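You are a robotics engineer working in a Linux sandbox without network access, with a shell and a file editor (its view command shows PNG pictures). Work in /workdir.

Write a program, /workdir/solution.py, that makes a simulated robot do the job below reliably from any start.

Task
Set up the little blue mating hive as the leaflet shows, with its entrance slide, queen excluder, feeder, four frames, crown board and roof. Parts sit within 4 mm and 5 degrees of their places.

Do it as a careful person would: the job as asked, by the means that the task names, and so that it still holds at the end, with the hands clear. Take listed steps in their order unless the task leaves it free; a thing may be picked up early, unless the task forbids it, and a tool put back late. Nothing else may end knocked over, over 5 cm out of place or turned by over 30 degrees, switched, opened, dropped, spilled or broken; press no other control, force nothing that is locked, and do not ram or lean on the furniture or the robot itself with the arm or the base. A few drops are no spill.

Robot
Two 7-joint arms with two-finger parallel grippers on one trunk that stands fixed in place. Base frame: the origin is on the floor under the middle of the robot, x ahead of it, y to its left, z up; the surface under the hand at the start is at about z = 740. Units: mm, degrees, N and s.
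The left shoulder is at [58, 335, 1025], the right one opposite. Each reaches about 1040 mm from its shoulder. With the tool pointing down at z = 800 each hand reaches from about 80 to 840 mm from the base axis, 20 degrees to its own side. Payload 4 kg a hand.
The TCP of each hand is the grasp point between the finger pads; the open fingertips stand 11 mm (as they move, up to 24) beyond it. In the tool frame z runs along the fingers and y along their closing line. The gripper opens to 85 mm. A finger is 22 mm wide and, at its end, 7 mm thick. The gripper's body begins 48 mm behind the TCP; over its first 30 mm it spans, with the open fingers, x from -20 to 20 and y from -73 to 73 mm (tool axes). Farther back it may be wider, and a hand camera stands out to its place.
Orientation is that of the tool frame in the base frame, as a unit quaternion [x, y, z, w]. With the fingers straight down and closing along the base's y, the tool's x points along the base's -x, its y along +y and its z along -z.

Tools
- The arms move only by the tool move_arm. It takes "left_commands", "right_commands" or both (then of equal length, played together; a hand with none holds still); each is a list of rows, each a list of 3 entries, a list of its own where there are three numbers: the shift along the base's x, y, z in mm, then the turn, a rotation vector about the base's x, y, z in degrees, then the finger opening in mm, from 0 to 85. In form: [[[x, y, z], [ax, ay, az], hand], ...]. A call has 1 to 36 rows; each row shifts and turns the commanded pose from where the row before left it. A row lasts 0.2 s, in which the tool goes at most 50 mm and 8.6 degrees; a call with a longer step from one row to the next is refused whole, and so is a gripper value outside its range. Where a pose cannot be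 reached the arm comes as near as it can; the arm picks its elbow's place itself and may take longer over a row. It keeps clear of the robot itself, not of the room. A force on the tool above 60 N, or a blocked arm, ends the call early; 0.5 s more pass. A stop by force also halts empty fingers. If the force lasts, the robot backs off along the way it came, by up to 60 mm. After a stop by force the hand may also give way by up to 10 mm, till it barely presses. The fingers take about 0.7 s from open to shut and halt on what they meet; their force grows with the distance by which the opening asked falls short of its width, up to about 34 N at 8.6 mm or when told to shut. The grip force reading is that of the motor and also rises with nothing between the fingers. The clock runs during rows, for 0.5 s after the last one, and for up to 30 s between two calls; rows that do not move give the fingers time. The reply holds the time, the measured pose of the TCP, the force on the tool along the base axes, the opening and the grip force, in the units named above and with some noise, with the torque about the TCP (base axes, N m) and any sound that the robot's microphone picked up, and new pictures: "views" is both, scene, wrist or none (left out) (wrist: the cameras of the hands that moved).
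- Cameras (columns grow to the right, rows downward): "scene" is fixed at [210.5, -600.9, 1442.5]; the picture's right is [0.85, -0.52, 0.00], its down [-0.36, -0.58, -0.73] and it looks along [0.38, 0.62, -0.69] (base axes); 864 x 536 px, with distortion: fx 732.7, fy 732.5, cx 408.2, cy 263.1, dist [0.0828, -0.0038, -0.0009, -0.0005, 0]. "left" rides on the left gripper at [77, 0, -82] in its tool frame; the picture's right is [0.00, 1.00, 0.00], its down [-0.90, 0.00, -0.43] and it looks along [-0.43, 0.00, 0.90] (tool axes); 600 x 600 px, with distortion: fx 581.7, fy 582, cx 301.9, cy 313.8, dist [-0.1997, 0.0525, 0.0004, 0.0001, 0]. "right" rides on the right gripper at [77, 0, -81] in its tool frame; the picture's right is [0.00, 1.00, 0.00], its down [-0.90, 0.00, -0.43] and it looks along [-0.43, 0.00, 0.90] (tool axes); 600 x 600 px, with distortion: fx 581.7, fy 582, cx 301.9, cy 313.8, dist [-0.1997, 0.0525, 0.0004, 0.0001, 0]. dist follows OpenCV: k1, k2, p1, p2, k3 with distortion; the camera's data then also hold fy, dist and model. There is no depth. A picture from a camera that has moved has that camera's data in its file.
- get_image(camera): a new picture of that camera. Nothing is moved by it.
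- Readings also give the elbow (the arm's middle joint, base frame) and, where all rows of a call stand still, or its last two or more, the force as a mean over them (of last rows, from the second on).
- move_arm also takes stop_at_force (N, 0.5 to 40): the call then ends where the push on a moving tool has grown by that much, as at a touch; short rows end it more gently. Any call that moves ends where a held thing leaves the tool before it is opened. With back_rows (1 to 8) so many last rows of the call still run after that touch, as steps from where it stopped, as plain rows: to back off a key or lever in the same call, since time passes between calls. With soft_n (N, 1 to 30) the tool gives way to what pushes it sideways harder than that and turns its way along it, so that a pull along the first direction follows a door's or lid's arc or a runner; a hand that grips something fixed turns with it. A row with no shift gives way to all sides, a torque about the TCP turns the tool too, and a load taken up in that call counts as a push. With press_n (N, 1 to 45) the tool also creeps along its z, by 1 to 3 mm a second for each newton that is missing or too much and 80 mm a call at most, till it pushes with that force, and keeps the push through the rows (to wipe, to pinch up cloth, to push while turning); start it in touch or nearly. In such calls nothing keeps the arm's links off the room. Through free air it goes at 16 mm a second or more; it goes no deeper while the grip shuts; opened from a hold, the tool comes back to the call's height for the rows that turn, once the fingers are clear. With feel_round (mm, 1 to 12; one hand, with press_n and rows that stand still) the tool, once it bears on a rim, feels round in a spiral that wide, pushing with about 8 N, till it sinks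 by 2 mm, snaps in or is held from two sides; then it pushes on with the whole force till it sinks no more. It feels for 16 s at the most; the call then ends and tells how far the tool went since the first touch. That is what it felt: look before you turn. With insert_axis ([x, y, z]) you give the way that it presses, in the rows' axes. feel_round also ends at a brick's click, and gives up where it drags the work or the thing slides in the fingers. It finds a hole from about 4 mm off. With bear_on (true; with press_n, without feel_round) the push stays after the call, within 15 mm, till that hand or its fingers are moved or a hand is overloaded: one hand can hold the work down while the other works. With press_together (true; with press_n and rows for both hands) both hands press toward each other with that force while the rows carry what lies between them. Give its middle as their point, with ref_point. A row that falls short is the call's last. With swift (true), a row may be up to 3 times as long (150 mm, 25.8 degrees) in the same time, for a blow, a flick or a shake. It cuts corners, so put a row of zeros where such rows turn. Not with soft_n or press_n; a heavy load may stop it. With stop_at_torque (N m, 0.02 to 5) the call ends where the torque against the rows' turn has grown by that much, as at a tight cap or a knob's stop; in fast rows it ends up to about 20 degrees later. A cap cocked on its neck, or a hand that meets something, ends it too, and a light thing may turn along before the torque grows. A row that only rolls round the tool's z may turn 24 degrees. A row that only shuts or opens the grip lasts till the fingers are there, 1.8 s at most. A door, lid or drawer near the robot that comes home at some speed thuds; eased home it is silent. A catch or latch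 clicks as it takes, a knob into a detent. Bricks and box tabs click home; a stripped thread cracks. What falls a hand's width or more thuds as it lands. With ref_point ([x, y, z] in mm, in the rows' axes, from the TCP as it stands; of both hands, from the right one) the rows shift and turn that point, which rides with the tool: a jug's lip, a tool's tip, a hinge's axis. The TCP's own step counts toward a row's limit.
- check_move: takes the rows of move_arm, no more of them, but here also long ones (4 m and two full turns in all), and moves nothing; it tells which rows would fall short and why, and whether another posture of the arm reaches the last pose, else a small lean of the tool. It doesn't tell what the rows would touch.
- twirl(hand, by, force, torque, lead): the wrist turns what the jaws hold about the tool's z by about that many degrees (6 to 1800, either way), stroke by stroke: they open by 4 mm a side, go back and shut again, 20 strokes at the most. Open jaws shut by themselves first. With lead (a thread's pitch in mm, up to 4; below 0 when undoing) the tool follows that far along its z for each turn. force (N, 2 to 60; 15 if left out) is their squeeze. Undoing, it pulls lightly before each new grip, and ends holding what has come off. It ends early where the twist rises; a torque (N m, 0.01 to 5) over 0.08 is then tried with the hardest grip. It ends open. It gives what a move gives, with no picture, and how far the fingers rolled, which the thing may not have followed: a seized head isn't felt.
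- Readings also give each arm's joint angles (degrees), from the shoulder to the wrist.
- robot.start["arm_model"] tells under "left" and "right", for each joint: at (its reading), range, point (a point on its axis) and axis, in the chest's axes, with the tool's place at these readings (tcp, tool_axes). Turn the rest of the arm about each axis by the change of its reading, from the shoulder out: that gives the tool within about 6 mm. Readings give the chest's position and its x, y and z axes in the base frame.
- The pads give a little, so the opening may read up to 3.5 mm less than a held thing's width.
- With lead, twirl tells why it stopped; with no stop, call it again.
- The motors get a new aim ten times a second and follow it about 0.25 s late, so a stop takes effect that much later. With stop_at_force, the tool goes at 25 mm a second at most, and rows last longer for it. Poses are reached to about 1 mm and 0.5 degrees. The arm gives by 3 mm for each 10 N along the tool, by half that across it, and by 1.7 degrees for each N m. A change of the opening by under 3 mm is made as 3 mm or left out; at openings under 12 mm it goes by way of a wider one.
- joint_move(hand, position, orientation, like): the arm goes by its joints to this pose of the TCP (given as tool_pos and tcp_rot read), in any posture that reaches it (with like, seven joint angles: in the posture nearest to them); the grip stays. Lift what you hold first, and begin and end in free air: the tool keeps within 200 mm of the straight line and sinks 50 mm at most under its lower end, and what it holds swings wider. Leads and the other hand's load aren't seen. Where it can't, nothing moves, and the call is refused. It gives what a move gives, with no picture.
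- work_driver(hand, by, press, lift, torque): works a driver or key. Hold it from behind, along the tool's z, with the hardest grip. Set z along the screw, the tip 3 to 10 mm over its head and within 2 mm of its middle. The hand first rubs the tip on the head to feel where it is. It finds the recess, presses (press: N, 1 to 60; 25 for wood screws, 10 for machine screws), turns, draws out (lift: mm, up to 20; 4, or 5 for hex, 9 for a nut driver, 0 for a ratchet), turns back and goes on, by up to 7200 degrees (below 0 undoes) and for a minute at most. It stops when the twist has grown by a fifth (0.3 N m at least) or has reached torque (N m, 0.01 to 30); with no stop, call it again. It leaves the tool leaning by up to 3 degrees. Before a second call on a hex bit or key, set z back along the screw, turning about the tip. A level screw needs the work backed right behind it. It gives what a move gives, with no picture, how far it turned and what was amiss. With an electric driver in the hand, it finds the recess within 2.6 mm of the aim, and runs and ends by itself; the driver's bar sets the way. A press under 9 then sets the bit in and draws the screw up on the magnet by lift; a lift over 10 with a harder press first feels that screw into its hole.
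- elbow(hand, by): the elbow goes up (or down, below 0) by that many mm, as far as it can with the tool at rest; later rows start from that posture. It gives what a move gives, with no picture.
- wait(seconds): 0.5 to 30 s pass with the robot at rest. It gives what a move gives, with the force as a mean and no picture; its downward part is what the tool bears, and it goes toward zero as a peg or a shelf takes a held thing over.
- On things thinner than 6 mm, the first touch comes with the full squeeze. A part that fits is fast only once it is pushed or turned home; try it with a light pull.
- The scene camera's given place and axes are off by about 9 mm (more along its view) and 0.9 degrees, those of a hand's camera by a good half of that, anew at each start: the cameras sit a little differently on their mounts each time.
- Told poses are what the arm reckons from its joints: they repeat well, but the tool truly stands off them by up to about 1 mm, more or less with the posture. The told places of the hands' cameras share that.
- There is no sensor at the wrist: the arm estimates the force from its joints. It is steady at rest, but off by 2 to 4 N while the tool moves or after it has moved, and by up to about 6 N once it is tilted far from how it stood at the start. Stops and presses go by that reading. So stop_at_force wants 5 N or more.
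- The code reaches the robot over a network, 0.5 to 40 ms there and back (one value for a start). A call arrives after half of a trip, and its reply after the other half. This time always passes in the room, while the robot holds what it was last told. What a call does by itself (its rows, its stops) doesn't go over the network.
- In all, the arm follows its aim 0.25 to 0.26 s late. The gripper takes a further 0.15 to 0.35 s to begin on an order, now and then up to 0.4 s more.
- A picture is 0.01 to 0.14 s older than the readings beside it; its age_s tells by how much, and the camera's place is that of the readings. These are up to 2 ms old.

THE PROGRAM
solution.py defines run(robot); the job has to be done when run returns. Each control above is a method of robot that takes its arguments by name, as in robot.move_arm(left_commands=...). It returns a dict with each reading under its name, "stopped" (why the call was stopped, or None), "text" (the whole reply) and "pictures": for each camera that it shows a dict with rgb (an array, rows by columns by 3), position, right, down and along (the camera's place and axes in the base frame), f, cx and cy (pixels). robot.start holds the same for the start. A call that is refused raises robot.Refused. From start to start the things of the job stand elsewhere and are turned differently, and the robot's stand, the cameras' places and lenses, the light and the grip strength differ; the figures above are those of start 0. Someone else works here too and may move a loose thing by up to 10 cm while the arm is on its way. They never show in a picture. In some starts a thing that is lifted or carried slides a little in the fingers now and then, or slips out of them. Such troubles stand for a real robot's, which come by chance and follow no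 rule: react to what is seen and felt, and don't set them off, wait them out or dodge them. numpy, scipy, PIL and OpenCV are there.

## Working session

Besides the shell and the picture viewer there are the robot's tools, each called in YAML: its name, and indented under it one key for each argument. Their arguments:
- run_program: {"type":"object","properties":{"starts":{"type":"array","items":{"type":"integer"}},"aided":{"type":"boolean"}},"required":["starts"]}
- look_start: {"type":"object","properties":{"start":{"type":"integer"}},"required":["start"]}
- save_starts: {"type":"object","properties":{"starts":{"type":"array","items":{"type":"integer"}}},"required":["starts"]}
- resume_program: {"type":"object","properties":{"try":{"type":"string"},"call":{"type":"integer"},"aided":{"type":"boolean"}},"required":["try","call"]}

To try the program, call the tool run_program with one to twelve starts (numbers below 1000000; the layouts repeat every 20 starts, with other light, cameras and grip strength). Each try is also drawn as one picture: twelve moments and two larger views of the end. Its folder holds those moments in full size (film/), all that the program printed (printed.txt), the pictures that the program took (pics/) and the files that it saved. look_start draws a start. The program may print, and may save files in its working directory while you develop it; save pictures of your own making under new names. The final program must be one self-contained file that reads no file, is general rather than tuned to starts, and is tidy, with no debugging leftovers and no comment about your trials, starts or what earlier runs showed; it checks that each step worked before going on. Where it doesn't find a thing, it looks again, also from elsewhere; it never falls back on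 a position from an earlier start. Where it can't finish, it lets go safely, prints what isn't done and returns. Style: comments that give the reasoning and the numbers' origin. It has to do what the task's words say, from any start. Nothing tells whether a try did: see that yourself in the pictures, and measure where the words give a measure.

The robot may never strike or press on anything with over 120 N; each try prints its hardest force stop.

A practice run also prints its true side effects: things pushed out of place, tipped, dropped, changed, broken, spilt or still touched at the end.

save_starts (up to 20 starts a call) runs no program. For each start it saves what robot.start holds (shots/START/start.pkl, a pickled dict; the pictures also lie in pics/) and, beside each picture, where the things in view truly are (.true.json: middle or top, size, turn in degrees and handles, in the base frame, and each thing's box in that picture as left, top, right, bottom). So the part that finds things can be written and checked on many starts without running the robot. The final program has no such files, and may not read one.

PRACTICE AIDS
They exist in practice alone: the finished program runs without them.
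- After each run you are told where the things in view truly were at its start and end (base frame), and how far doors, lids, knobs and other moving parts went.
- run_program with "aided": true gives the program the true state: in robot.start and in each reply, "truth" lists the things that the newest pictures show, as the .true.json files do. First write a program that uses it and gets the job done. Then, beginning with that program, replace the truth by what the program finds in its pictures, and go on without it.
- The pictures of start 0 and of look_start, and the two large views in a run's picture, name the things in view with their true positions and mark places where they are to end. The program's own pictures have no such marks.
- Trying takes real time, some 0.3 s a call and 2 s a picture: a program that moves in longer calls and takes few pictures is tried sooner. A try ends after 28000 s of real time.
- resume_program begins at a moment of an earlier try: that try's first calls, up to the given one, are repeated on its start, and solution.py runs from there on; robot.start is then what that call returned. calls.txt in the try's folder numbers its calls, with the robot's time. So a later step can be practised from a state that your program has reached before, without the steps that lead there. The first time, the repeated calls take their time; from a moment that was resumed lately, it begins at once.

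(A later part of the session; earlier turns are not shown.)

```bash
cd /workdir && cat src/a_base.py src/b_shapes.py
```

```text
"""Set up the blue mating hive: slide, excluder, feeder, four frames, crown board, roof.

Units are mm, degrees and N. A pose is a 4 x 4 matrix, in the base frame unless said otherwise.
"""
import collections
import functools
import itertools

import cv2
import numpy as np
from numpy.linalg import inv, norm
from scipy.spatial import ConvexHull
from scipy.spatial.transform import Rotation

TABLE = 740.0           # height of the table top, from the robot's data sheet
BOARD = TABLE + 8.0     # the two boards that carry the parts are 8 mm thick
X, Y, Z = np.eye(3)


class Trouble(Exception):
    """A step did not work; the caller may look again and retry."""


class GiveUp(Exception):
    """The job cannot be finished."""


# ---------------------------------------------------------------- geometry

def unit(v):
    return np.asarray(v, float) / norm(v)


def make_pose(rotation=np.eye(3), place=(0, 0, 0)):
    pose = np.eye(4)
    pose[:3, :3], pose[:3, 3] = rotation, place
    return pose


def shift(*step):
    return make_pose(place=np.ravel(step))


def turn(axis, angle):
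    return make_pose(Rotation.from_rotvec(unit(axis) * angle, degrees=True).as_matrix())


def flat(x, y, z, yaw):
    return shift(x, y, z) @ turn(Z, yaw)


def nudge(six):
    """The pose change given by a shift and a rotation vector."""
    return make_pose(cv2.Rodrigues(np.radians(np.asarray(six[3:], float)))[0], six[:3])


def lifted(pose, height):
    return shift(0, 0, height) @ pose


def backed(tool, distance):
    """The tool drawn back along its fingers."""
    return tool @ shift(0, 0, -distance)


def rotation_vector(pose):
    return Rotation.from_matrix(pose[:3, :3]).as_rotvec(degrees=True)


def apply(pose, points):
    return np.asarray(points, float) @ pose[:3, :3].T + pose[:3, 3]


def gap(a, b):
    """Distance and angle between two poses."""
    return norm(a[:3, 3] - b[:3, 3]), norm(rotation_vector(inv(a) @ b))


def between(a, b, part):
    """The pose that lies this part of the way from a to b."""
    step = nudge(np.r_[0, 0, 0, part * rotation_vector(inv(a) @ b)])
    return make_pose((a @ step)[:3, :3], a[:3, 3] + part * (b[:3, 3] - a[:3, 3]))


def yaw_of(pose):
    return np.degrees(np.arctan2(pose[1, 0], pose[0, 0]))


def lean_of(pose):
    return np.degrees(np.arccos(np.clip(pose[2, 2], -1, 1)))


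def wrap(angle):
    return (angle + 180) % 360 - 180


def tool_pose(place, along, camera_side):
    """The tool at a place, with its fingers pointing along and its camera toward camera_side."""
    z = unit(along)
    y = unit(np.cross(z, camera_side))
    return make_pose(np.column_stack([np.cross(y, z), y, z]), place)


def all_round(count):
    """So many directions, spread evenly over the sphere."""
    z = np.linspace(-1, 1, 2 * count + 1)[1::2]
    angle = np.pi * (3 - 5 ** 0.5) * np.arange(count)
    return np.c_[np.sqrt(1 - z * z) * np.cos(angle), np.sqrt(1 - z * z) * np.sin(angle), z]


def box_distance(points, boxes):
    """Signed distance of each point from the nearest box; boxes is (n, 3 axes, low and high)."""
    x, y, z = (np.maximum(boxes[:, i, :1] - points[:, i], points[:, i] - boxes[:, i, 1:]) for i in range(3))
    outside = np.sqrt(np.maximum(x, 0) ** 2 + np.maximum(y, 0) ** 2 + np.maximum(z, 0) ** 2)
    return (outside + np.minimum(np.maximum(np.maximum(x, y), z), 0)).min(0)


def hidden(eye, points, boxes, skin=0.4):
    """Which points are hidden from the eye. The boxes shrink by skin, so their own edges show."""
    ray = np.moveaxis(points - eye, -1, 0)
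    ray = np.ascontiguousarray(1 / np.where(np.abs(ray) < 1e-6, 1e-6, ray))
    blocked = np.zeros(ray.shape[1:], bool)
    for box in boxes:
        enter, leave = 0, 1
        for (low, high), start, slope in zip(box, np.moveaxis(eye, -1, 0), ray):
            a, b = (low + skin - start) * slope, (high - skin - start) * slope
            enter, leave = np.maximum(enter, np.minimum(a, b)), np.minimum(leave, np.maximum(a, b))
        blocked |= enter < leave
    return blocked


# ---------------------------------------------------------------- the things

def wire(boxes, spacing):
    """Points along the twelve edges of each box."""
    points = []
    for box, axis in itertools.product(boxes, range(3)):
        spans = list(box)
        spans[axis] = np.linspace(*box[axis], 2 + int(np.ptp(box[axis]) / spacing))
        points += itertools.product(*spans)
    return np.unique(points, axis=0)


class Shape:
    """A rigid thing: boxes (x0, x1, y0, y1, z0, z1, colour) and the edges that show well.

    The origin is under the middle of the thing as it stands in the hive. A search for it starts
    from the mark, a point that shows within halo pixels of the given paint from most sides.
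    All sizes were measured by fitting these models to calibrated pictures.
    """

    def __init__(self, name, boxes, edges, mark, paint, halo=3, spacing=8.0):
        self.name, self.mark, self.paint, self.halo = name, np.array(mark, float), paint, halo
        self.boxes = np.array([box[:6] for box in boxes], float).reshape(-1, 3, 2)
        self.box_colours = np.array([box[6] for box in boxes])
        self.corners, self.wire = wire(self.boxes, np.inf), wire(self.boxes, spacing / 2)
        self.middle = (self.corners.min(0) + self.corners.max(0)) / 2
        points, ways = [], []
        for a, b in np.array(edges, float):
            count = max(2, int(norm(b - a) / 3))
            points += list(np.linspace(a, b, count + 2)[1:-1])
            ways += [unit(b - a)] * count
        self.edge_points, self.edge_ways = np.array(points), np.array(ways)
        skin, colours = [], []
        for box, colour in zip(self.boxes, self.box_colours):
            cells = [np.linspace(lo, hi, 2 * int(np.ceil((hi - lo) / spacing)) + 1)[1::2]
                     for lo, hi in box]
            for axis, side in itertools.product(range(3), range(2)):
                face = list(itertools.product(*cells[:axis], [box[axis, side]], *cells[axis + 1:]))
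                outside = np.array(face) + np.eye(3)[axis] * (side - 0.5)
                face = np.array(face)[box_distance(outside, self.boxes) > 0]
                skin += list(face)
                colours += [colour] * len(face)
        self.skin, self.colours = np.array(skin), np.array(colours)

    def resting(self, down, level):
        """A pose on a level surface in which this direction of the shape points down."""
        pose = inv(tool_pose((0, 0, 0), -np.asarray(down), (1, 0.01, 0.02)))
        return shift(0, 0, level - apply(pose, self.corners)[:, 2].min()) @ pose

    def stable_sides(self):
        """The outward directions of the sides on which the shape can lie."""
        hull, centre, sides = ConvexHull(self.corners), self.skin.mean(0), []
        for *down, depth in hull.equations:
            foot = centre - (np.dot(down, centre) + depth) * np.array(down)
            if (hull.equations @ np.r_[foot, 1]).max() < 1e-3 and all(
                    np.dot(down, other) < 0.99 for other in sides):
                sides.append(np.array(down))
        return sides


def ring(a, b, z, corner=0.0):
    """The sides of the level rectangle +-a by +-b, without its rounded corners."""
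    return ([((corner - a, s * b, z), (a - corner, s * b, z)) for s in (-1, 1)]
            + [((s * a, corner - b, z), (s * a, b - corner, z)) for s in (-1, 1)])


def posts(a, b, low, high):
    return [((s * a, t * b, low), (s * a, t * b, high)) for s in (-1, 1) for t in (-1, 1)]


def chain(*points):
    return list(zip(points, points[1:]))


def circle(x, radius, z, sides):
    angles = np.linspace(0, 2 * np.pi, sides + 1)
    return chain(*[(x + radius * np.cos(a), radius * np.sin(a), z) for a in angles])


def moved(edges, step):
    return list(np.array(edges, float) + step)


# Hive: x runs toward the feeder's end. The entrance, with its landing board and the two rails
# for the slide, is in the wall at -y.
RIM = 112.0
HIVE_OUTSIDE = [
    (-108, 108, -56, -55, 0, RIM - 1, 'blue'), (-108, 108, 55, 56, 0, RIM - 1, 'blue'),
    (-108, -107, -56, 56, 0, RIM - 1, 'blue'), (107, 108, -56, 56, 0, RIM - 1, 'blue'),
    (-80, -10, -78, -56, 0, 12, 'yellow'),
    (-70.9, -60, -62.3, -56, 12, 52.7, ''), (-30.3, -19.4, -62.3, -56, 12, 52.7, '')]
HIVE_OUTLINE = (ring(108, 56, RIM) + posts(108, 56, 10, RIM)
                + chain((-80, -56, 12), (-80, -78, 12), (-10, -78, 12), (-10, -56, 12))
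                + [((x, -62.3, 18), (x, -62.3, 50)) for x in (-70.9, -60, -30.3, -19.4)]
                + [((x, -62.3, 52.7), (x + 6, -62.3, 52.7)) for x in (-66, -30.3)])
HIVE = Shape('hive', HIVE_OUTSIDE + [
    (-108, 108, -55.9, -44, 0, RIM, 'wood'), (-108, 108, 44, 55.9, 0, RIM, 'wood'),
    (-107.9, -96, -55, 55, 0, RIM, 'wood'), (96, 107.9, -55, 55, 0, RIM, 'wood'),
    (-96, 96, -44, 44, 0, 12, 'wood')],
    HIVE_OUTLINE + [((x, -44, RIM), (x, 44, RIM)) for x in (-96, 96)]
    + [((48, y, RIM), (96, y, RIM)) for y in (-44, 44)]
    + [((x, y, 20), (x, y, 105)) for x in (34.3, 46.3) for y in (-39, 39)],
    (0, 0, 60), 'wood', spacing=16)

CROWN_EDGES = (ring(108, 56, 6) + circle(0, 11, 22, 12)
               + circle(-101, 3.8, 6, 6) + circle(101, 3.8, 6, 6))
CROWN = Shape('crown board', [(-108, 108, -56, 56, 0, 6, 'wood'), (-10, 10, -10, 10, 6, 23, 'wood')],
              CROWN_EDGES + ring(108, 56, 0), (0, 0, 6), 'wood', spacing=16)
COVERED_HIVE = Shape('hive', HIVE_OUTSIDE + [
    (-107, 107, -55, 55, 0, RIM, ''), (-108, 108, -56, 56, RIM, RIM + 6, 'wood'),
    (-10, 10, -10, 10, RIM + 6, RIM + 23, 'wood')],
    HIVE_OUTLINE + moved(CROWN_EDGES, (0, 0, RIM)), (0, 0, RIM + 6), 'wood', spacing=16)

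# Slide: a thin plate with clipped lower corners; the red tab points to -y.
SLIDE = Shape('entrance slide', [
    (-20, 20, -1.1, 1.1, 0, 70, 'grey'), (-7.8, 7.8, -20.7, -1.1, 55.4, 69.3, 'red')],
    [edge for y in (-1.1, 1.1) for edge in
     chain((-20, y, 3), (-20, y, 70), (20, y, 70), (20, y, 3)) + [((-17, y, 0), (17, y, 0))]]
    + moved(ring(7.8, 9.8, 55.4, 2) + ring(7.8, 9.8, 69.3, 2), (0, -10.9, 0))
    + [((x, -20.7, 57), (x, -20.7, 68)) for x in (-7.8, 7.8)],
    (0, -11, 62.5), 'red', halo=25, spacing=6)

EXCLUDER = Shape('queen excluder', [(-1.5, 1.5, -43, 43, 0, 97, 'yellow')],
                 ring(1.5, 43, 97) + ring(1.5, 43, 0) + posts(1.5, 43, 0, 97),
                 (0, 0, 93), 'yellow', halo=7)

# Feeder: a slightly tapered tub with a 10 mm bar across its mouth.
FEEDER = Shape('feeder', [
    (-22.8, -21, -38, 38, 50, 96, 'green'), (21, 22.8, -38, 38, 50, 96, 'green'),
    (-19, 19, -42, -40, 50, 96, 'green'), (-19, 19, 40, 42, 50, 96, 'green'),
    (-21, 21, -5, 5, 66, 95.5, 'green'), (-20.8, 20.8, -40.1, 40.1, 0, 50, 'green')],
    ring(23.1, 42.3, 96, 5) + ring(20.7, 39.7, 96, 5) + ring(20.8, 40.1, 1, 5)
    + [((-19, y, 95.5), (19, y, 95.5)) for y in (-5, 5)], (0, 0, 93), 'green', halo=7)

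FRAME = Shape('frame', [
    (-8, 8, -50, 50, 80, 89, 'wood'), (-6, 6, -38, -31, 0, 80, 'wood'),
    (-6, 6, 31, 38, 0, 80, 'wood'), (-6, 6, -31, 31, 0, 6, 'wood'),
    (-1, 1, -31, 31, 6, 80, 'wood')],
    ring(8, 50, 89, 1) + ring(8, 50, 80, 1) + posts(6, 38, 2, 78) + ring(6, 38, 0, 1),
    (0, 0, 85), 'wood')

ROOF = Shape('roof', [
    (-121.5, 121.5, -69.5, 69.5, 43, 46, 'grey'), (-118, 118, -66, 66, 0, 43, 'blue'),
    (-40, 40, -10, 10, 46, 66, 'wood')],
    ring(121.3, 69.4, 46.2) + ring(118, 66, 0) + posts(118, 66, 1, 42) + ring(39.5, 9.7, 66, 2),
    (0, 0, 60), 'wood', spacing=16)

# The boards lie with their x along the row of frames. The fittings board carries the slide's
# stand and the racks of the four frames and the excluder.
RACKS = [shift(x, 65, 8) for x in (-105, -55, -5, 45, 105)]
PARTS_BOARD = Shape('parts board', [(-140, 140, -145, 145, 0, 8, 'any')],
                    ring(140, 145, 8), (0, 0, 8), 'any', spacing=40)
FITTINGS_BOARD = Shape('fittings board', [
    (-140, 140, -145, 145, 0, 8, 'any'), (45, 95, -83, -67, 8, 36, '')]
    + [(rack[0, 3] - 12, rack[0, 3] + 12, 38, 92, 8, 28, '') for rack in RACKS],
    ring(140, 145, 8) + moved(ring(24.7, 7.8, 36), (70, -75, 0)), (0, 0, 8), 'any', spacing=20)


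# ---------------------------------------------------------------- the hand and its grips

def fingertip(opening):
    """How far the fingertips stand beyond the TCP; they swing forward as they shut."""
    return float(np.interp(opening, (0, 15, 30, 45, 60, 72, 85),
                           (23.5, 23.8, 23.2, 21.5, 18.7, 15.5, 11)))


class Hand:
    """The hand's shape in its tool frame: body, camera and wrist, pads and finger links."""

    def __init__(self, opening):
        half, tip = opening / 2, fingertip(opening)
        body = np.reshape([(-20, 20, -45, 45, -80, -48), (-40, 40, -45, 45, -150, -80),
                           (40, 100, -25, 25, -125, -68), (-48, 100, -48, 48, -230, -150),
                           (-48, 48, -48, 48, -350, -230)], (-1, 3, 2))
        # The outer link runs from behind the pad to a knuckle that stands out even when shut.
        knuckle = np.interp(opening, (0, 85), (-58, -80))
        link = np.linspace((half + 31, tip - 45), (63 + opening / 8, knuckle), 4)
        pieces = [(11, half, half + 7, tip - 38, tip), (11, half + 7, half + 12.5, tip - 36, tip - 7),
                  (14, half + 1, half + 18, tip - 48, tip - 35), (20, half * 0.6, half + 12, -80, tip - 43),
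                  (14, half, link[-1, 0], knuckle - 16, knuckle)]
        pieces += [(14, half, max(a[0], b[0]), b[1], a[1]) for a, b in zip(link, link[1:])]
        self.fingers = np.array([((-x, x), sorted((side * near, side * far)), (low, high))
                                 for side in (-1, 1) for x, near, far, low, high in pieces])
        self.boxes = np.r_[body, self.fingers]
        self.corners = wire(self.boxes, np.inf)
        self.wire = np.r_[wire(body, 25), wire(self.fingers, 6)]


hand_shape = functools.lru_cache()(Hand)


def clearance(shape, pose, others):
    """The least distance of a shape from the (shape, pose) others; below 0 where they overlap."""
    least = np.inf
    for other, other_pose in others:
        for a, b, a_in_b in ((shape, other, inv(other_pose) @ pose),
                             (other, shape, inv(pose) @ other_pose)):
            points = apply(a_in_b, a.wire)
            near = ((points > b.corners.min(0) - 50) & (points < b.corners.max(0) + 50)).all(1)
            if near.any():
                least = min(least, box_distance(points[near], b.boxes).min())
    return least


# The tool's pose in the thing's frame, the width that it pinches, the opening with which it
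# comes near, and a cost that ranks the grips.
Grip = collections.namedtuple('Grip', 'tool width opening cost')


def pinches(spot, closing, toward, width, opening, depths, swing, cost=0.0):
    """Grips whose fingertips go one of the depths past a spot.

    The fingers point toward it, or up to swing degrees off that about their closing line; the
    camera may be on either side. Straight and deep is best.
    """
    grips = []
    for angle, depth, side in itertools.product(range(-swing, swing + 1, 10), depths, (-1, 1)):
        along = turn(closing, angle)[:3, :3] @ unit(toward)
        tool = tool_pose(spot + along * (depth - fingertip(width)), along, side * np.cross(closing, along))
        grips.append(Grip(tool, width, opening, cost + abs(angle) / 2 + 2 * (max(depths) - depth)))
    return grips


def joined(lists):
    return list(itertools.chain(*lists))


# First the grip that each part is made for, then grips for a part that lies in some other way.
GRIPS = {
    HIVE: joined(pinches((0, y, RIM), Y, -Z, 12, 40, (30,), 20) for y in (-50, 50)),
    SLIDE: pinches((0, -16, 60), X, (0, 0.57, -0.82), 16, 32, (7, 12), 20)
    + pinches((0, -11, 62), X, (0, 0.97, -0.26), 16, 32, (0, 3, 6), 20, 15)
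    + joined(pinches((0, 0, z), X, -Y, 40, 50, (3, 6, 9, 12, 15), 60, abs(z - 32) / 2)
             for z in (14, 22, 32, 44, 54, 64))
    + joined(pinches((0, 0, z), (1, skew, 0), (skew, -1, 0), 40, 48, (7, 10), 40, 15 + z / 4)
             for z in (36, 46, 58) for skew in (-0.17, 0.17))
    + joined(pinches((20 * s, 0, z), Y, -s * X, 2.2, 20, (13, 20), 40, abs(z - 24) / 2)
             for s in (-1, 1) for z in (12, 24, 36)),
    EXCLUDER: pinches((0, 0, 97), X, -Z, 3, 26, (12, 30), 30)
    + joined(pinches(EXCLUDER.middle - reach * way, X, way, 3, 20, (10, 18), 40, 30)
             for way, reach in ((Y, 43), (-Y, 43), (Z, 48.5)))
    + joined(pinches((1.5 * s, 0, z), Y, -s * X, 86, 85, (0.3,), 0, 70 + abs(z - 48))
             for s in (-1, 1) for z in (48, 33, 63, 18, 78)),
    FEEDER: pinches((0, 0, 95.5), Y, -Z, 10, 32, (12, 19, 26), 50)
    + joined(pinches(FEEDER.middle - reach * way, X, way, 44, 66, (28,), 20, 30)
             for way, reach in ((Y, 42), (-Y, 42), (Z, 48)))
    + joined(pinches((21 * s, 0, z), Y, -s * X, 81, 85, (20,), 20, 60 - z) for s in (-1, 1) for z in (18, 28)),
    FRAME: pinches((0, 0, 89), X, -Z, 16, 38, (6.5, 12), 30) + pinches((0, 0, 89), X, -Z, 16, 23, (5.5,), 0, 20)
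    + joined(pinches((0, 0, z), Y, way, 76, 85, (2, 5), 30, 30) for way in (X, -X) for z in (20, 42))
    + joined(pinches(FRAME.middle - reach * way, X, way, 12, 32, (12,), 30, 30)
             for way, reach in ((Y, 38), (-Y, 38), (Z, 44.5))),
    CROWN: pinches((0, 0, 23), X, -Z, 22, 50, (11, 15), 20)
    + pinches((0, 0, 23), Y, -Z, 22, 50, (11, 15), 20, 15)
    + joined(pinches((0, 56 * s, 3), Z, -s * Y, 6, 26, (20,), 30, 30) for s in (-1, 1)),
    ROOF: pinches((0, 0, 66), Y, -Z, 20, 50, (13, 18), 20)}
```

```bash
cd /workdir && cat src/c_view.py
```

```text
# ---------------------------------------------------------------- pictures

# Hue ranges (degrees) and least saturation of the paints, after white balance.
PAINTS = {'red': (-20, 10, 0.45), 'wood': (10, 58, 0.17), 'yellow': (42, 66, 0.42),
          'green': (85, 165, 0.2), 'blue': (192, 240, 0.42)}
WAYS = 8    # edge directions are told apart in this many steps


def sample(image, pixels):
    grid = pixels.astype(np.float32)
    return cv2.remap(image, grid[..., 0], grid[..., 1], cv2.INTER_LINEAR)


class View:
    """A picture from a hand's camera, with the poses of both hands at that moment."""

    def __init__(self, picture, arm):
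        self.arm = arm
        self.hands = [(arm.shape.fingers, arm.pose), (arm.other.shape.boxes, arm.other.pose)]
        axes = np.column_stack([picture['right'], picture['down'], picture['along']])
        self.told = make_pose(Rotation.from_matrix(axes).as_matrix(), picture['position'])
        self.correction = np.eye(4)     # set where the view is tied to the hive
        self.focal = np.array([picture['f'], picture.get('fy', picture['f'])])
        self.centre = np.array([picture['cx'], picture['cy']])
        self.dist = np.array(picture.get('dist', np.zeros(5)), float)
        self.size = np.array(picture['rgb'].shape[1::-1])
        self.rgb = cv2.GaussianBlur(picture['rgb'].astype(np.float32) / 255, (0, 0), 0.8)
        lab = cv2.cvtColor(self.rgb, cv2.COLOR_RGB2Lab)
        self.gx, self.gy = cv2.Sobel(lab, -1, 1, 0) / 8, cv2.Sobel(lab, -1, 0, 1) / 8
        self.paints = self.find_paints()
        self.maps = {}

    @property
    def camera(self):
        return self.correction @ self.told @ self.arm.mount_error

    def find_paints(self):
        """A mask for each paint. Table and boards are grey, which gives the white balance."""
        small, white = self.rgb[::4, ::4], np.ones(3, np.float32)
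        for limit in (0.4, 0.2, 0.12):
            hsv = cv2.cvtColor(small * (white.mean() / white), cv2.COLOR_RGB2HSV)
            grey = (hsv[..., 1] < limit) & (hsv[..., 2] > 0.2) & (small.max(-1) < 0.95)
            white = np.median(small[grey], axis=0) if grey.any() else white
        if grey.mean() > 0.25 or not self.arm.whites:
            self.arm.whites.append(white / white.mean())
        white = np.median(self.arm.whites, axis=0)
        hue, saturation, value = cv2.split(
            cv2.cvtColor(self.rgb / white, cv2.COLOR_RGB2HSV))
        masks = {name: ((hue - low) % 360 <= high - low) & (saturation > least) & (value > 0.1)
                 for name, (low, high, least) in PAINTS.items()}
        masks['grey'] = (saturation < 0.4) & (value > 0.1)
        masks['any'] = value >= 0
        return masks

    def pixels(self, points):
        """Where points given in the camera's frame appear."""
        k1, k2, p1, p2, k3 = self.dist.tolist()
        depth = np.maximum(points[..., 2], 1)
        x, y = points[..., 0] / depth, points[..., 1] / depth
        r = np.minimum(x * x + y * y, 1.0)
        radial = 1 + r * (k1 + r * (k2 + r * k3))
        return np.stack([x * radial + 2 * p1 * x * y + p2 * (r + 2 * x * x),
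                         y * radial + 2 * p2 * x * y + p1 * (r + 2 * y * y)],
                        -1) * self.focal + self.centre

    def project(self, points):
        return self.pixels(apply(inv(self.camera), points))

    def on_level(self, pixels, height):
        """The points at this height that the pixels show."""
        plain = (np.asarray(pixels, float).reshape(-1, 1, 2) - self.centre) / self.focal
        flat_ = cv2.undistortPoints(plain, np.eye(3), self.dist)[:, 0]
        camera = self.camera
        rays = np.c_[flat_, np.ones(len(flat_))] @ camera[:3, :3].T
        return camera[:3, 3] + rays * ((height - camera[2, 3]) / np.minimum(rays[:, 2:], -1e-3))

    def shows(self, pixels, border=6):
        return ((pixels > border) & (pixels < self.size - border)).all(-1)

    def blocked(self, points, blockers):
        """Which points are hidden by the hands or by the (shape, pose) blockers."""
        out = np.zeros(points.shape[:-1], bool)
        eye = self.camera[:3, 3]
        for boxes, pose in self.hands + [(shape.boxes, pose) for shape, pose in blockers]:
            back = inv(pose)
            start, ends = apply(back, eye), apply(back, points)
            bounds = np.c_[boxes[:, :, 0].min(0), boxes[:, :, 1].max(0)]
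            behind = hidden(start, ends, [bounds], skin=-0.7) & ~out
            if behind.any():
                out[behind] = hidden(start, ends[behind], boxes, skin=-0.7)
        return out

    def covered(self, things, paint):
        """A mask of where the (shape, pose) things have this paint."""
        mask = np.zeros(self.size[::-1], np.uint8)
        for shape, pose in things:
            for box in shape.boxes[shape.box_colours == paint]:
                corners = self.project(apply(pose, wire([box], np.inf))).astype(np.int32)
                cv2.fillConvexPoly(mask, cv2.convexHull(corners), 1)
        return cv2.dilate(mask, np.ones((7, 7))) > 0

    def evidence(self, blur):
        """Maps from -1 to 1: nearness of an edge for each direction, then each paint."""
        if blur not in self.maps:
            xx, yy, xy = (cv2.GaussianBlur((a * b).sum(-1), (0, 0), 1.0) for a, b in
                          ((self.gx, self.gx), (self.gy, self.gy), (self.gx, self.gy)))
            angle = 0.5 * np.arctan2(2 * xy, xx - yy)
            strength = 100 * np.sqrt(np.hypot(xx - yy, 2 * xy))
            lines = cv2.Canny((strength * np.cos(angle)).astype(np.int16),
                              (strength * np.sin(angle)).astype(np.int16), 70, 150, L2gradient=True)
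            maps = []
            for way in range(WAYS):
                alike = (lines > 0) & (np.abs(np.sin(angle - way * np.pi / WAYS)) < 0.33)
                distance = cv2.distanceTransform((~alike).astype(np.uint8), cv2.DIST_L2, 3)
                maps.append(np.exp(-0.5 * np.minimum(distance / blur, 6) ** 2))
            maps += [cv2.GaussianBlur(mask.astype(np.float32), (0, 0), blur / 2)
                     for mask in self.paints.values()]
            maps = 2 * np.array(maps + [maps[0] * 0 + 0.5], np.float16) - 1
            maps[:, [0, -1], :] = maps[:, :, [0, -1]] = 0   # outside the picture nothing is known
            self.maps[blur] = maps
        return self.maps[blur]

    def find_edges(self, pixels, normals, reach):
        """Offset along each normal to the likeliest colour edge, and that edge's strength."""
        steps = np.arange(-reach - 1, reach + 1.1, 0.5)
        line = pixels[:, None] + steps[:, None] * normals[:, None]
        across = (normals[:, ::-1] * (1, -1))[:, None]
        slope = sum(sample(self.gx, line + k * across) * normals[:, 0, None, None]
                    + sample(self.gy, line + k * across) * normals[:, 1, None, None]
                    for k in (-2, 0, 2)) / 3
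        slope = cv2.GaussianBlur(norm(slope, axis=2), (5, 1), 1.0)
        left, mid, right = slope[:, :-2], slope[:, 1:-1], slope[:, 2:]
        worth = (((mid >= left) & (mid > right)) * np.sqrt(np.minimum(mid, 8))
                 * np.exp(-1.5 * (steps[1:-1] / reach) ** 2))
        best = np.arange(len(pixels)), worth.argmax(1)
        left, mid, right = left[best], mid[best], right[best]
        offset = steps[1:-1][best[1]] + 0.25 * (left - right) / np.minimum(left - 2 * mid + right, -1e-6)
        return offset, mid * (worth[best] > 0)


# ---------------------------------------------------------------- fitting a shape to pictures

# How far (mm, degrees) a pose may stray from its first guess, along and about its own axes.
STANDING = (20, 20, 1.0, 0.3, 0.3, 10)
FREE = (10, 10, 10, 10, 10, 10)
ARM_ERROR = 0.8     # the data sheet says that a tool stands up to about 1 mm off its told place


def match_edges(view, shape, pose, blockers, reach):
    """The shape's visible edge points, each with the nearest edge in the picture."""
    points = apply(pose, shape.edge_points)
    pixels = view.project(points)
    ways = view.project(points + shape.edge_ways @ pose[:3, :3].T) - pixels
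    length = norm(ways, axis=1)
    seen = (view.shows(pixels) & (length > 0.25) & ~view.blocked(points, blockers)
            & ~hidden(apply(inv(pose), view.camera[:3, 3]), shape.edge_points, shape.boxes))
    if not seen.any():
        return np.zeros((0, 3)), np.zeros((0, 2)), np.zeros((0, 2)), np.zeros(0), np.zeros(0)
    normals = (ways[seen] / length[seen, None])[:, ::-1] * (1, -1)
    offset, strength = view.find_edges(pixels[seen], normals, reach)
    weight = np.minimum(strength / 3, 1) * (strength > 0.6)
    return shape.edge_points[seen], pixels[seen] + offset[:, None] * normals, normals, weight, offset


def solve(misfit, x, stray, scale):
    """One robust Gauss-Newton step that also keeps x within about stray of zero."""
    now = misfit(x)
    slope = np.column_stack([(misfit(x + 0.01 * e) - now) / 0.01 for e in np.eye(len(x))])
    # Neighbouring edge points share their errors, so about ten count as one.
    prior = 3.0 / np.square(stray)
    step = np.zeros(len(x))
    for _ in range(5):
        weighted = slope.T / (1 + ((now + slope @ step) / scale) ** 2)
        step = -np.linalg.solve(weighted @ slope + np.diag(prior), weighted @ now + prior * x)
    return x + step


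def edge_misfit(view, camera, pose, match):
    points, found, normals, weight, _ = match
    return weight * ((view.pixels(apply(inv(camera) @ pose, points)) - found) * normals).sum(1)


def refine(shape, views, pose, stray=STANDING, blockers=(), reaches=(6, 4, 3, 2)):
    """The pose near the given one at which the shape's edges fit the pictures best, and its support.

    Where there are several views, each may see the shape shifted by the arm's own error.
    """
    middle, x = shift(shape.middle), np.zeros(6 + 3 * len(views))
    stray = np.r_[stray, np.full(3 * len(views), ARM_ERROR if len(views) > 1 else 0.001)]

    def posed(p):
        mean = pose @ middle @ nudge(p[:6]) @ inv(middle)
        return [mean] + [shift(slip) @ mean for slip in p[6:].reshape(-1, 3)]

    for reach in reaches:
        matches = [match_edges(view, shape, seen, blockers, reach) for view, seen in zip(views, posed(x)[1:])]
        x = solve(lambda p: np.concatenate([
            edge_misfit(view, view.camera, seen, match)
            for view, seen, match in zip(views, posed(p)[1:], matches)]), x, stray, reach / 4)
        x[6:] = np.clip(x[6:], -2.5 * ARM_ERROR, 2.5 * ARM_ERROR)
    return posed(x)[0], support(shape, views, posed(x)[1:], blockers)


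def support(shape, views, poses, blockers=()):
    """How well each view bears its pose out: shares of edge points and of paint that agree."""
    edges, paint, painted = [], [], shape.skin[shape.colours == shape.paint]
    for view, pose in zip(views, poses):
        *_, weight, offset = match_edges(view, shape, pose, blockers, 4)
        edges += list((weight > 0) & (np.abs(offset) < 1.7))
        points = apply(pose, painted)
        pixels = view.project(points)
        seen = (view.shows(pixels) & ~view.blocked(points, blockers)
                & ~hidden(apply(inv(pose), view.camera[:3, 3]), painted, shape.boxes, 0.1))
        u, v = np.rint(pixels[seen]).astype(int).T
        paint += list(view.paints[shape.paint][v, u])
    # With the added counts a shape nearly out of sight fails, and hidden paint counts neither way.
    return sum(edges) / (len(edges) + 8), (sum(paint) + 1) / (len(paint) + 2)


def merit(found):
    _, (edges, paint) = found
    return edges + 0.3 * paint


# ---------------------------------------------------------------- searching for a shape

def likeness(shape, views, rotations, places, blur, blockers=(), count=60):
    """Score each of n rotations at each of its k places (n, k, 3) by edges and paint."""
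    pick = np.random.default_rng(0).permutation
    edge, skin = pick(len(shape.edge_points))[:2 * count], pick(len(shape.skin))[:2 * count]
    local = np.r_[shape.edge_points[edge], shape.skin[skin]]
    is_edge = np.arange(len(local)) < len(edge)
    turned = local @ rotations.transpose(0, 2, 1)
    ways = shape.edge_ways[edge] @ rotations.transpose(0, 2, 1)
    middle = places.mean(1)
    total = np.zeros(places.shape[:2])
    for view in views:
        maps, back = view.evidence(blur), inv(view.camera)
        names = list(view.paints) + ['']
        # What is hidden and how edges run hardly changes over the places of one rotation.
        eye = np.einsum('nij,ni->nj', rotations, view.camera[:3, 3] - middle)
        points = turned + middle[:, None]
        seen = ~hidden(eye[:, None], local, shape.boxes, 0.1) & ~view.blocked(points, blockers)
        run = view.project(points[:, is_edge] + ways) - view.project(points[:, is_edge])
        channel = np.zeros(seen.shape, int)
        channel[:, is_edge] = np.rint(np.arctan2(run[..., 0], -run[..., 1]) * WAYS / np.pi) % WAYS
        channel[:, ~is_edge] = [WAYS + names.index(colour) for colour in shape.colours[skin]]
        weight = seen * np.where(is_edge, 1 / len(edge), 1 / len(skin))
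        offsets = (turned @ back[:3, :3].T).astype(np.float32)
        origins = apply(back, places).astype(np.float32)
        batch = max(1, 200000 // (places.shape[1] * len(local)))
        for i in range(0, len(rotations), batch):
            part = slice(i, i + batch)
            pixels = view.pixels(origins[part, :, None] + offsets[part, None])
            u, v = np.moveaxis(np.clip(pixels + 0.5, 0, view.size - 1).astype(int), -1, 0)
            total[part] += (maps[channel[part, None], v, u] * weight[part, None]).sum(-1)
    return total / len(views)


def distinct(shape, poses, count):
    """The first poses that differ from each other."""
    kept = []
    for pose in poses:
        if len(kept) < count and all(
                norm(apply(pose, shape.middle) - apply(other, shape.middle)) > 12
                or gap(pose, other)[1] > 20 for other in kept):
            kept.append(pose)
    return kept


def climb(shape, views, poses, spread, blockers=()):
    """Improve rough poses by random steps that shrink, along and about their own axes."""
    random = np.random.default_rng(0)
    poses, tries = np.array(poses), 40
    for size, blur in ((1, 6), (1, 6), (0.7, 6), (0.6, 3), (0.4, 3), (0.3, 3), (0.2, 3)):
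        steps = random.normal(size=(len(poses), tries, 6)) * spread * size
        steps[:, 0] = 0
        middles = ((shape.middle + steps[..., :3]) @ poses[:, :3, :3].transpose(0, 2, 1)
                   + poses[:, None, :3, 3])
        rotations = Rotation.from_rotvec(steps[..., 3:].reshape(-1, 3), degrees=True).as_matrix()
        rotations = np.repeat(poses[:, :3, :3], tries, axis=0) @ rotations
        places = middles.reshape(-1, 3) - rotations @ shape.middle
        score = likeness(shape, views, rotations, places[:, None], blur, blockers).reshape(-1, tries)
        best = np.arange(len(poses)) * tries + score.argmax(1)
        poses[:, :3, :3], poses[:, :3, 3] = rotations[best], places[best]
    return list(poses[np.argsort(-score.max(1))])


def trials_on_level(shape, views, rests, yaws, centre, radius, paint):
    """Trials for a shape that lies in one of the rests: its mark near all pixels of a paint.

    A trial is a set of rotations, a point of the shape, and the spots at which to try that point.
    """
    for rest in rests:
        height = apply(rest, shape.mark)[2]
        cells = [np.zeros((0, 2))]
        for view in views:
            mask = cv2.dilate(view.paints[paint].astype(np.uint8), np.ones((shape.halo,) * 2))
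            pixels = np.argwhere(mask[::3, ::3])[:, ::-1] * 3
            if len(pixels):
                cells.append(np.rint(view.on_level(pixels, height)[:, :2] / 5) * 5)
        cells = np.unique(np.concatenate(cells), axis=0)
        cells = cells[norm(cells - centre[:2], axis=1) < radius + norm(shape.mark - shape.middle)]
        turns = np.array([(turn(Z, yaw) @ rest)[:3, :3] for yaw in yaws])
        yield turns, shape.mark, np.c_[cells, np.full(len(cells), height)]


def trials_in_space(shape, views, centre, radius, blockers, table_edge):
    """Trials for a shape that lies in any way and at any height.

    The middle of its paint is tried where the lines of sight to that paint meet. Spots come first
    that are near the centre, and whose paint is not that of a known thing or of the floor.
    """
    span, heights = np.arange(-radius, radius, 10), np.arange(TABLE + 2, TABLE + 190, 10)
    spots = np.stack(np.meshgrid(centre[0] + span, centre[1] + span, heights), -1).reshape(-1, 3)
    spots = np.r_[spots, spots + 5]     # this lattice leaves the smallest gaps
    seen_by, worth = np.zeros(len(spots)), -norm((spots - centre)[:, :2], axis=1) / 400
    for view in views:
        paint = view.paints[shape.paint].astype(np.float32)
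        known = view.covered(blockers, shape.paint)
        pixels = view.project(spots)
        u, v = np.clip(pixels, 0, view.size - 1).astype(int).T
        seen = view.shows(pixels) & ~view.blocked(spots, blockers)
        keep = ~seen | (cv2.dilate(paint, np.ones((9, 9)))[v, u] > 0)
        on_table = view.on_level(np.c_[u, v], TABLE)[:, 0] > table_edge
        worth += seen * np.where(on_table, 1, 0.3) * cv2.blur(paint * np.where(known, 0.3, 1), (35, 35))[v, u]
        spots, seen_by, worth = spots[keep], (seen_by + seen)[keep], worth[keep]
    best = np.argsort(-worth)
    # All parts but the slide look the same when turned half round.
    turns = np.array([(turn(Z, yaw) @ shape.resting(down, 0))[:3, :3] for down in all_round(80)
                      if down[0] > -0.1 or shape is SLIDE for yaw in range(0, 360, 18)])
    yield turns, shape.skin[shape.colours == shape.paint].mean(0), spots[best[seen_by[best] > 1][:1200]]


def search(shape, views, trials, stray, blockers=(), possible=lambda pose: True):
    """The possible poses that the best of the trials lead to, each with its support."""
    rough = []
    for turns, point, spots in trials:
        tiles = np.floor((spots - spots.min(0, initial=1e9)) / 60)
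        for tile in np.unique(tiles, axis=0):
            places = spots[(tiles == tile).all(1)] - (turns @ point)[:, None]
            score = likeness(shape, views, turns, places, 6, blockers, count=30)
            for i in np.argsort(-score.max(1))[:6 + len(turns) // 100]:
                rough.append((score[i].max(), make_pose(turns[i], places[i, score[i].argmax()])))
    rough = distinct(shape, filter(possible, (pose for _, pose in sorted(rough, key=lambda r: -r[0]))), 24)
    if rough:
        spread = (3, 3, 0, 0, 0, 3) if stray is STANDING else (3, 3, 3, 6, 6, 6)
        rough = filter(possible, climb(shape, views, rough, spread, blockers))
    return [refine(shape, views, pose, stray, blockers) for pose in distinct(shape, rough, 8)]


def track(shape, views, pose, spread, blockers=()):
    """Find a shape again that is within spread (along and about its own axes) of a pose.

    Returns the pose and its support. Parallel edges are easily mixed up, so the search is
    repeated unless nearly all edges agree.
    """
    random, spread = np.random.default_rng(0), np.array(spread, float)
    found = [refine(shape, views, pose, spread, blockers)]
    for blur, enough in ((6, 0.91), (12, 0.85), (6, 0.8)):
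        if max(found, key=merit)[1][0] > enough:
            break
        turns = np.array([(pose @ nudge(np.r_[0, 0, 0, spread[3:] * random.uniform(-1, 1, 3)]))[:3, :3]
                          for _ in range(24)])
        middles = apply(pose, shape.middle + spread[:3] * random.uniform(-1, 1, (24, 150, 3)))
        places = middles - (turns @ shape.middle)[:, None]
        score = likeness(shape, views, turns, places, blur, blockers)
        rough = [make_pose(turns[i], places[i, score[i].argmax()]) for i in np.argsort(-score.max(1))[:6]]
        found += [refine(shape, views, guess, spread, blockers)
                  for guess in climb(shape, views, rough, np.minimum(spread / 3, 3), blockers)[:3]]
    return max(found, key=merit)


def calibrate(arm, views, hive):
    """Fit the camera's true place on the hand together with the hive's pose.

    The views are rolled against each other, so the two cannot be traded for one another.
    """
    alone = [track(HIVE, [view], hive, (18, 18, 10, 1, 1, 3))[0] for view in views]
    matches = [match_edges(view, HIVE, pose, (), 2) for view, pose in zip(views, alone)]
    hive = flat(*hive[:2, 3], TABLE, yaw_of(hive))
    # Unknown are the camera's error (sized as in the data sheet), the hive's, and the arm's per view.
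    stray = np.r_[4, 4, 6, 0.4, 0.4, 0.4, 20, 20, 0.3, 0.03, 0.03, 10, ([ARM_ERROR] * 3 + [0.1] * 3) * len(views)]
    x = np.zeros(len(stray))
    for scale in (8, 2, 1, 0.5):
        x = solve(lambda p: np.concatenate([
            edge_misfit(view, view.told @ nudge(p[:6]), hive @ nudge(p[6:12]) @ nudge(slip), match)
            for view, match, slip in zip(views, matches, p[12:].reshape(-1, 6))]), x, stray, scale)
    arm.mount_error = nudge(x[:6])
    return hive @ nudge(x[6:12])
```

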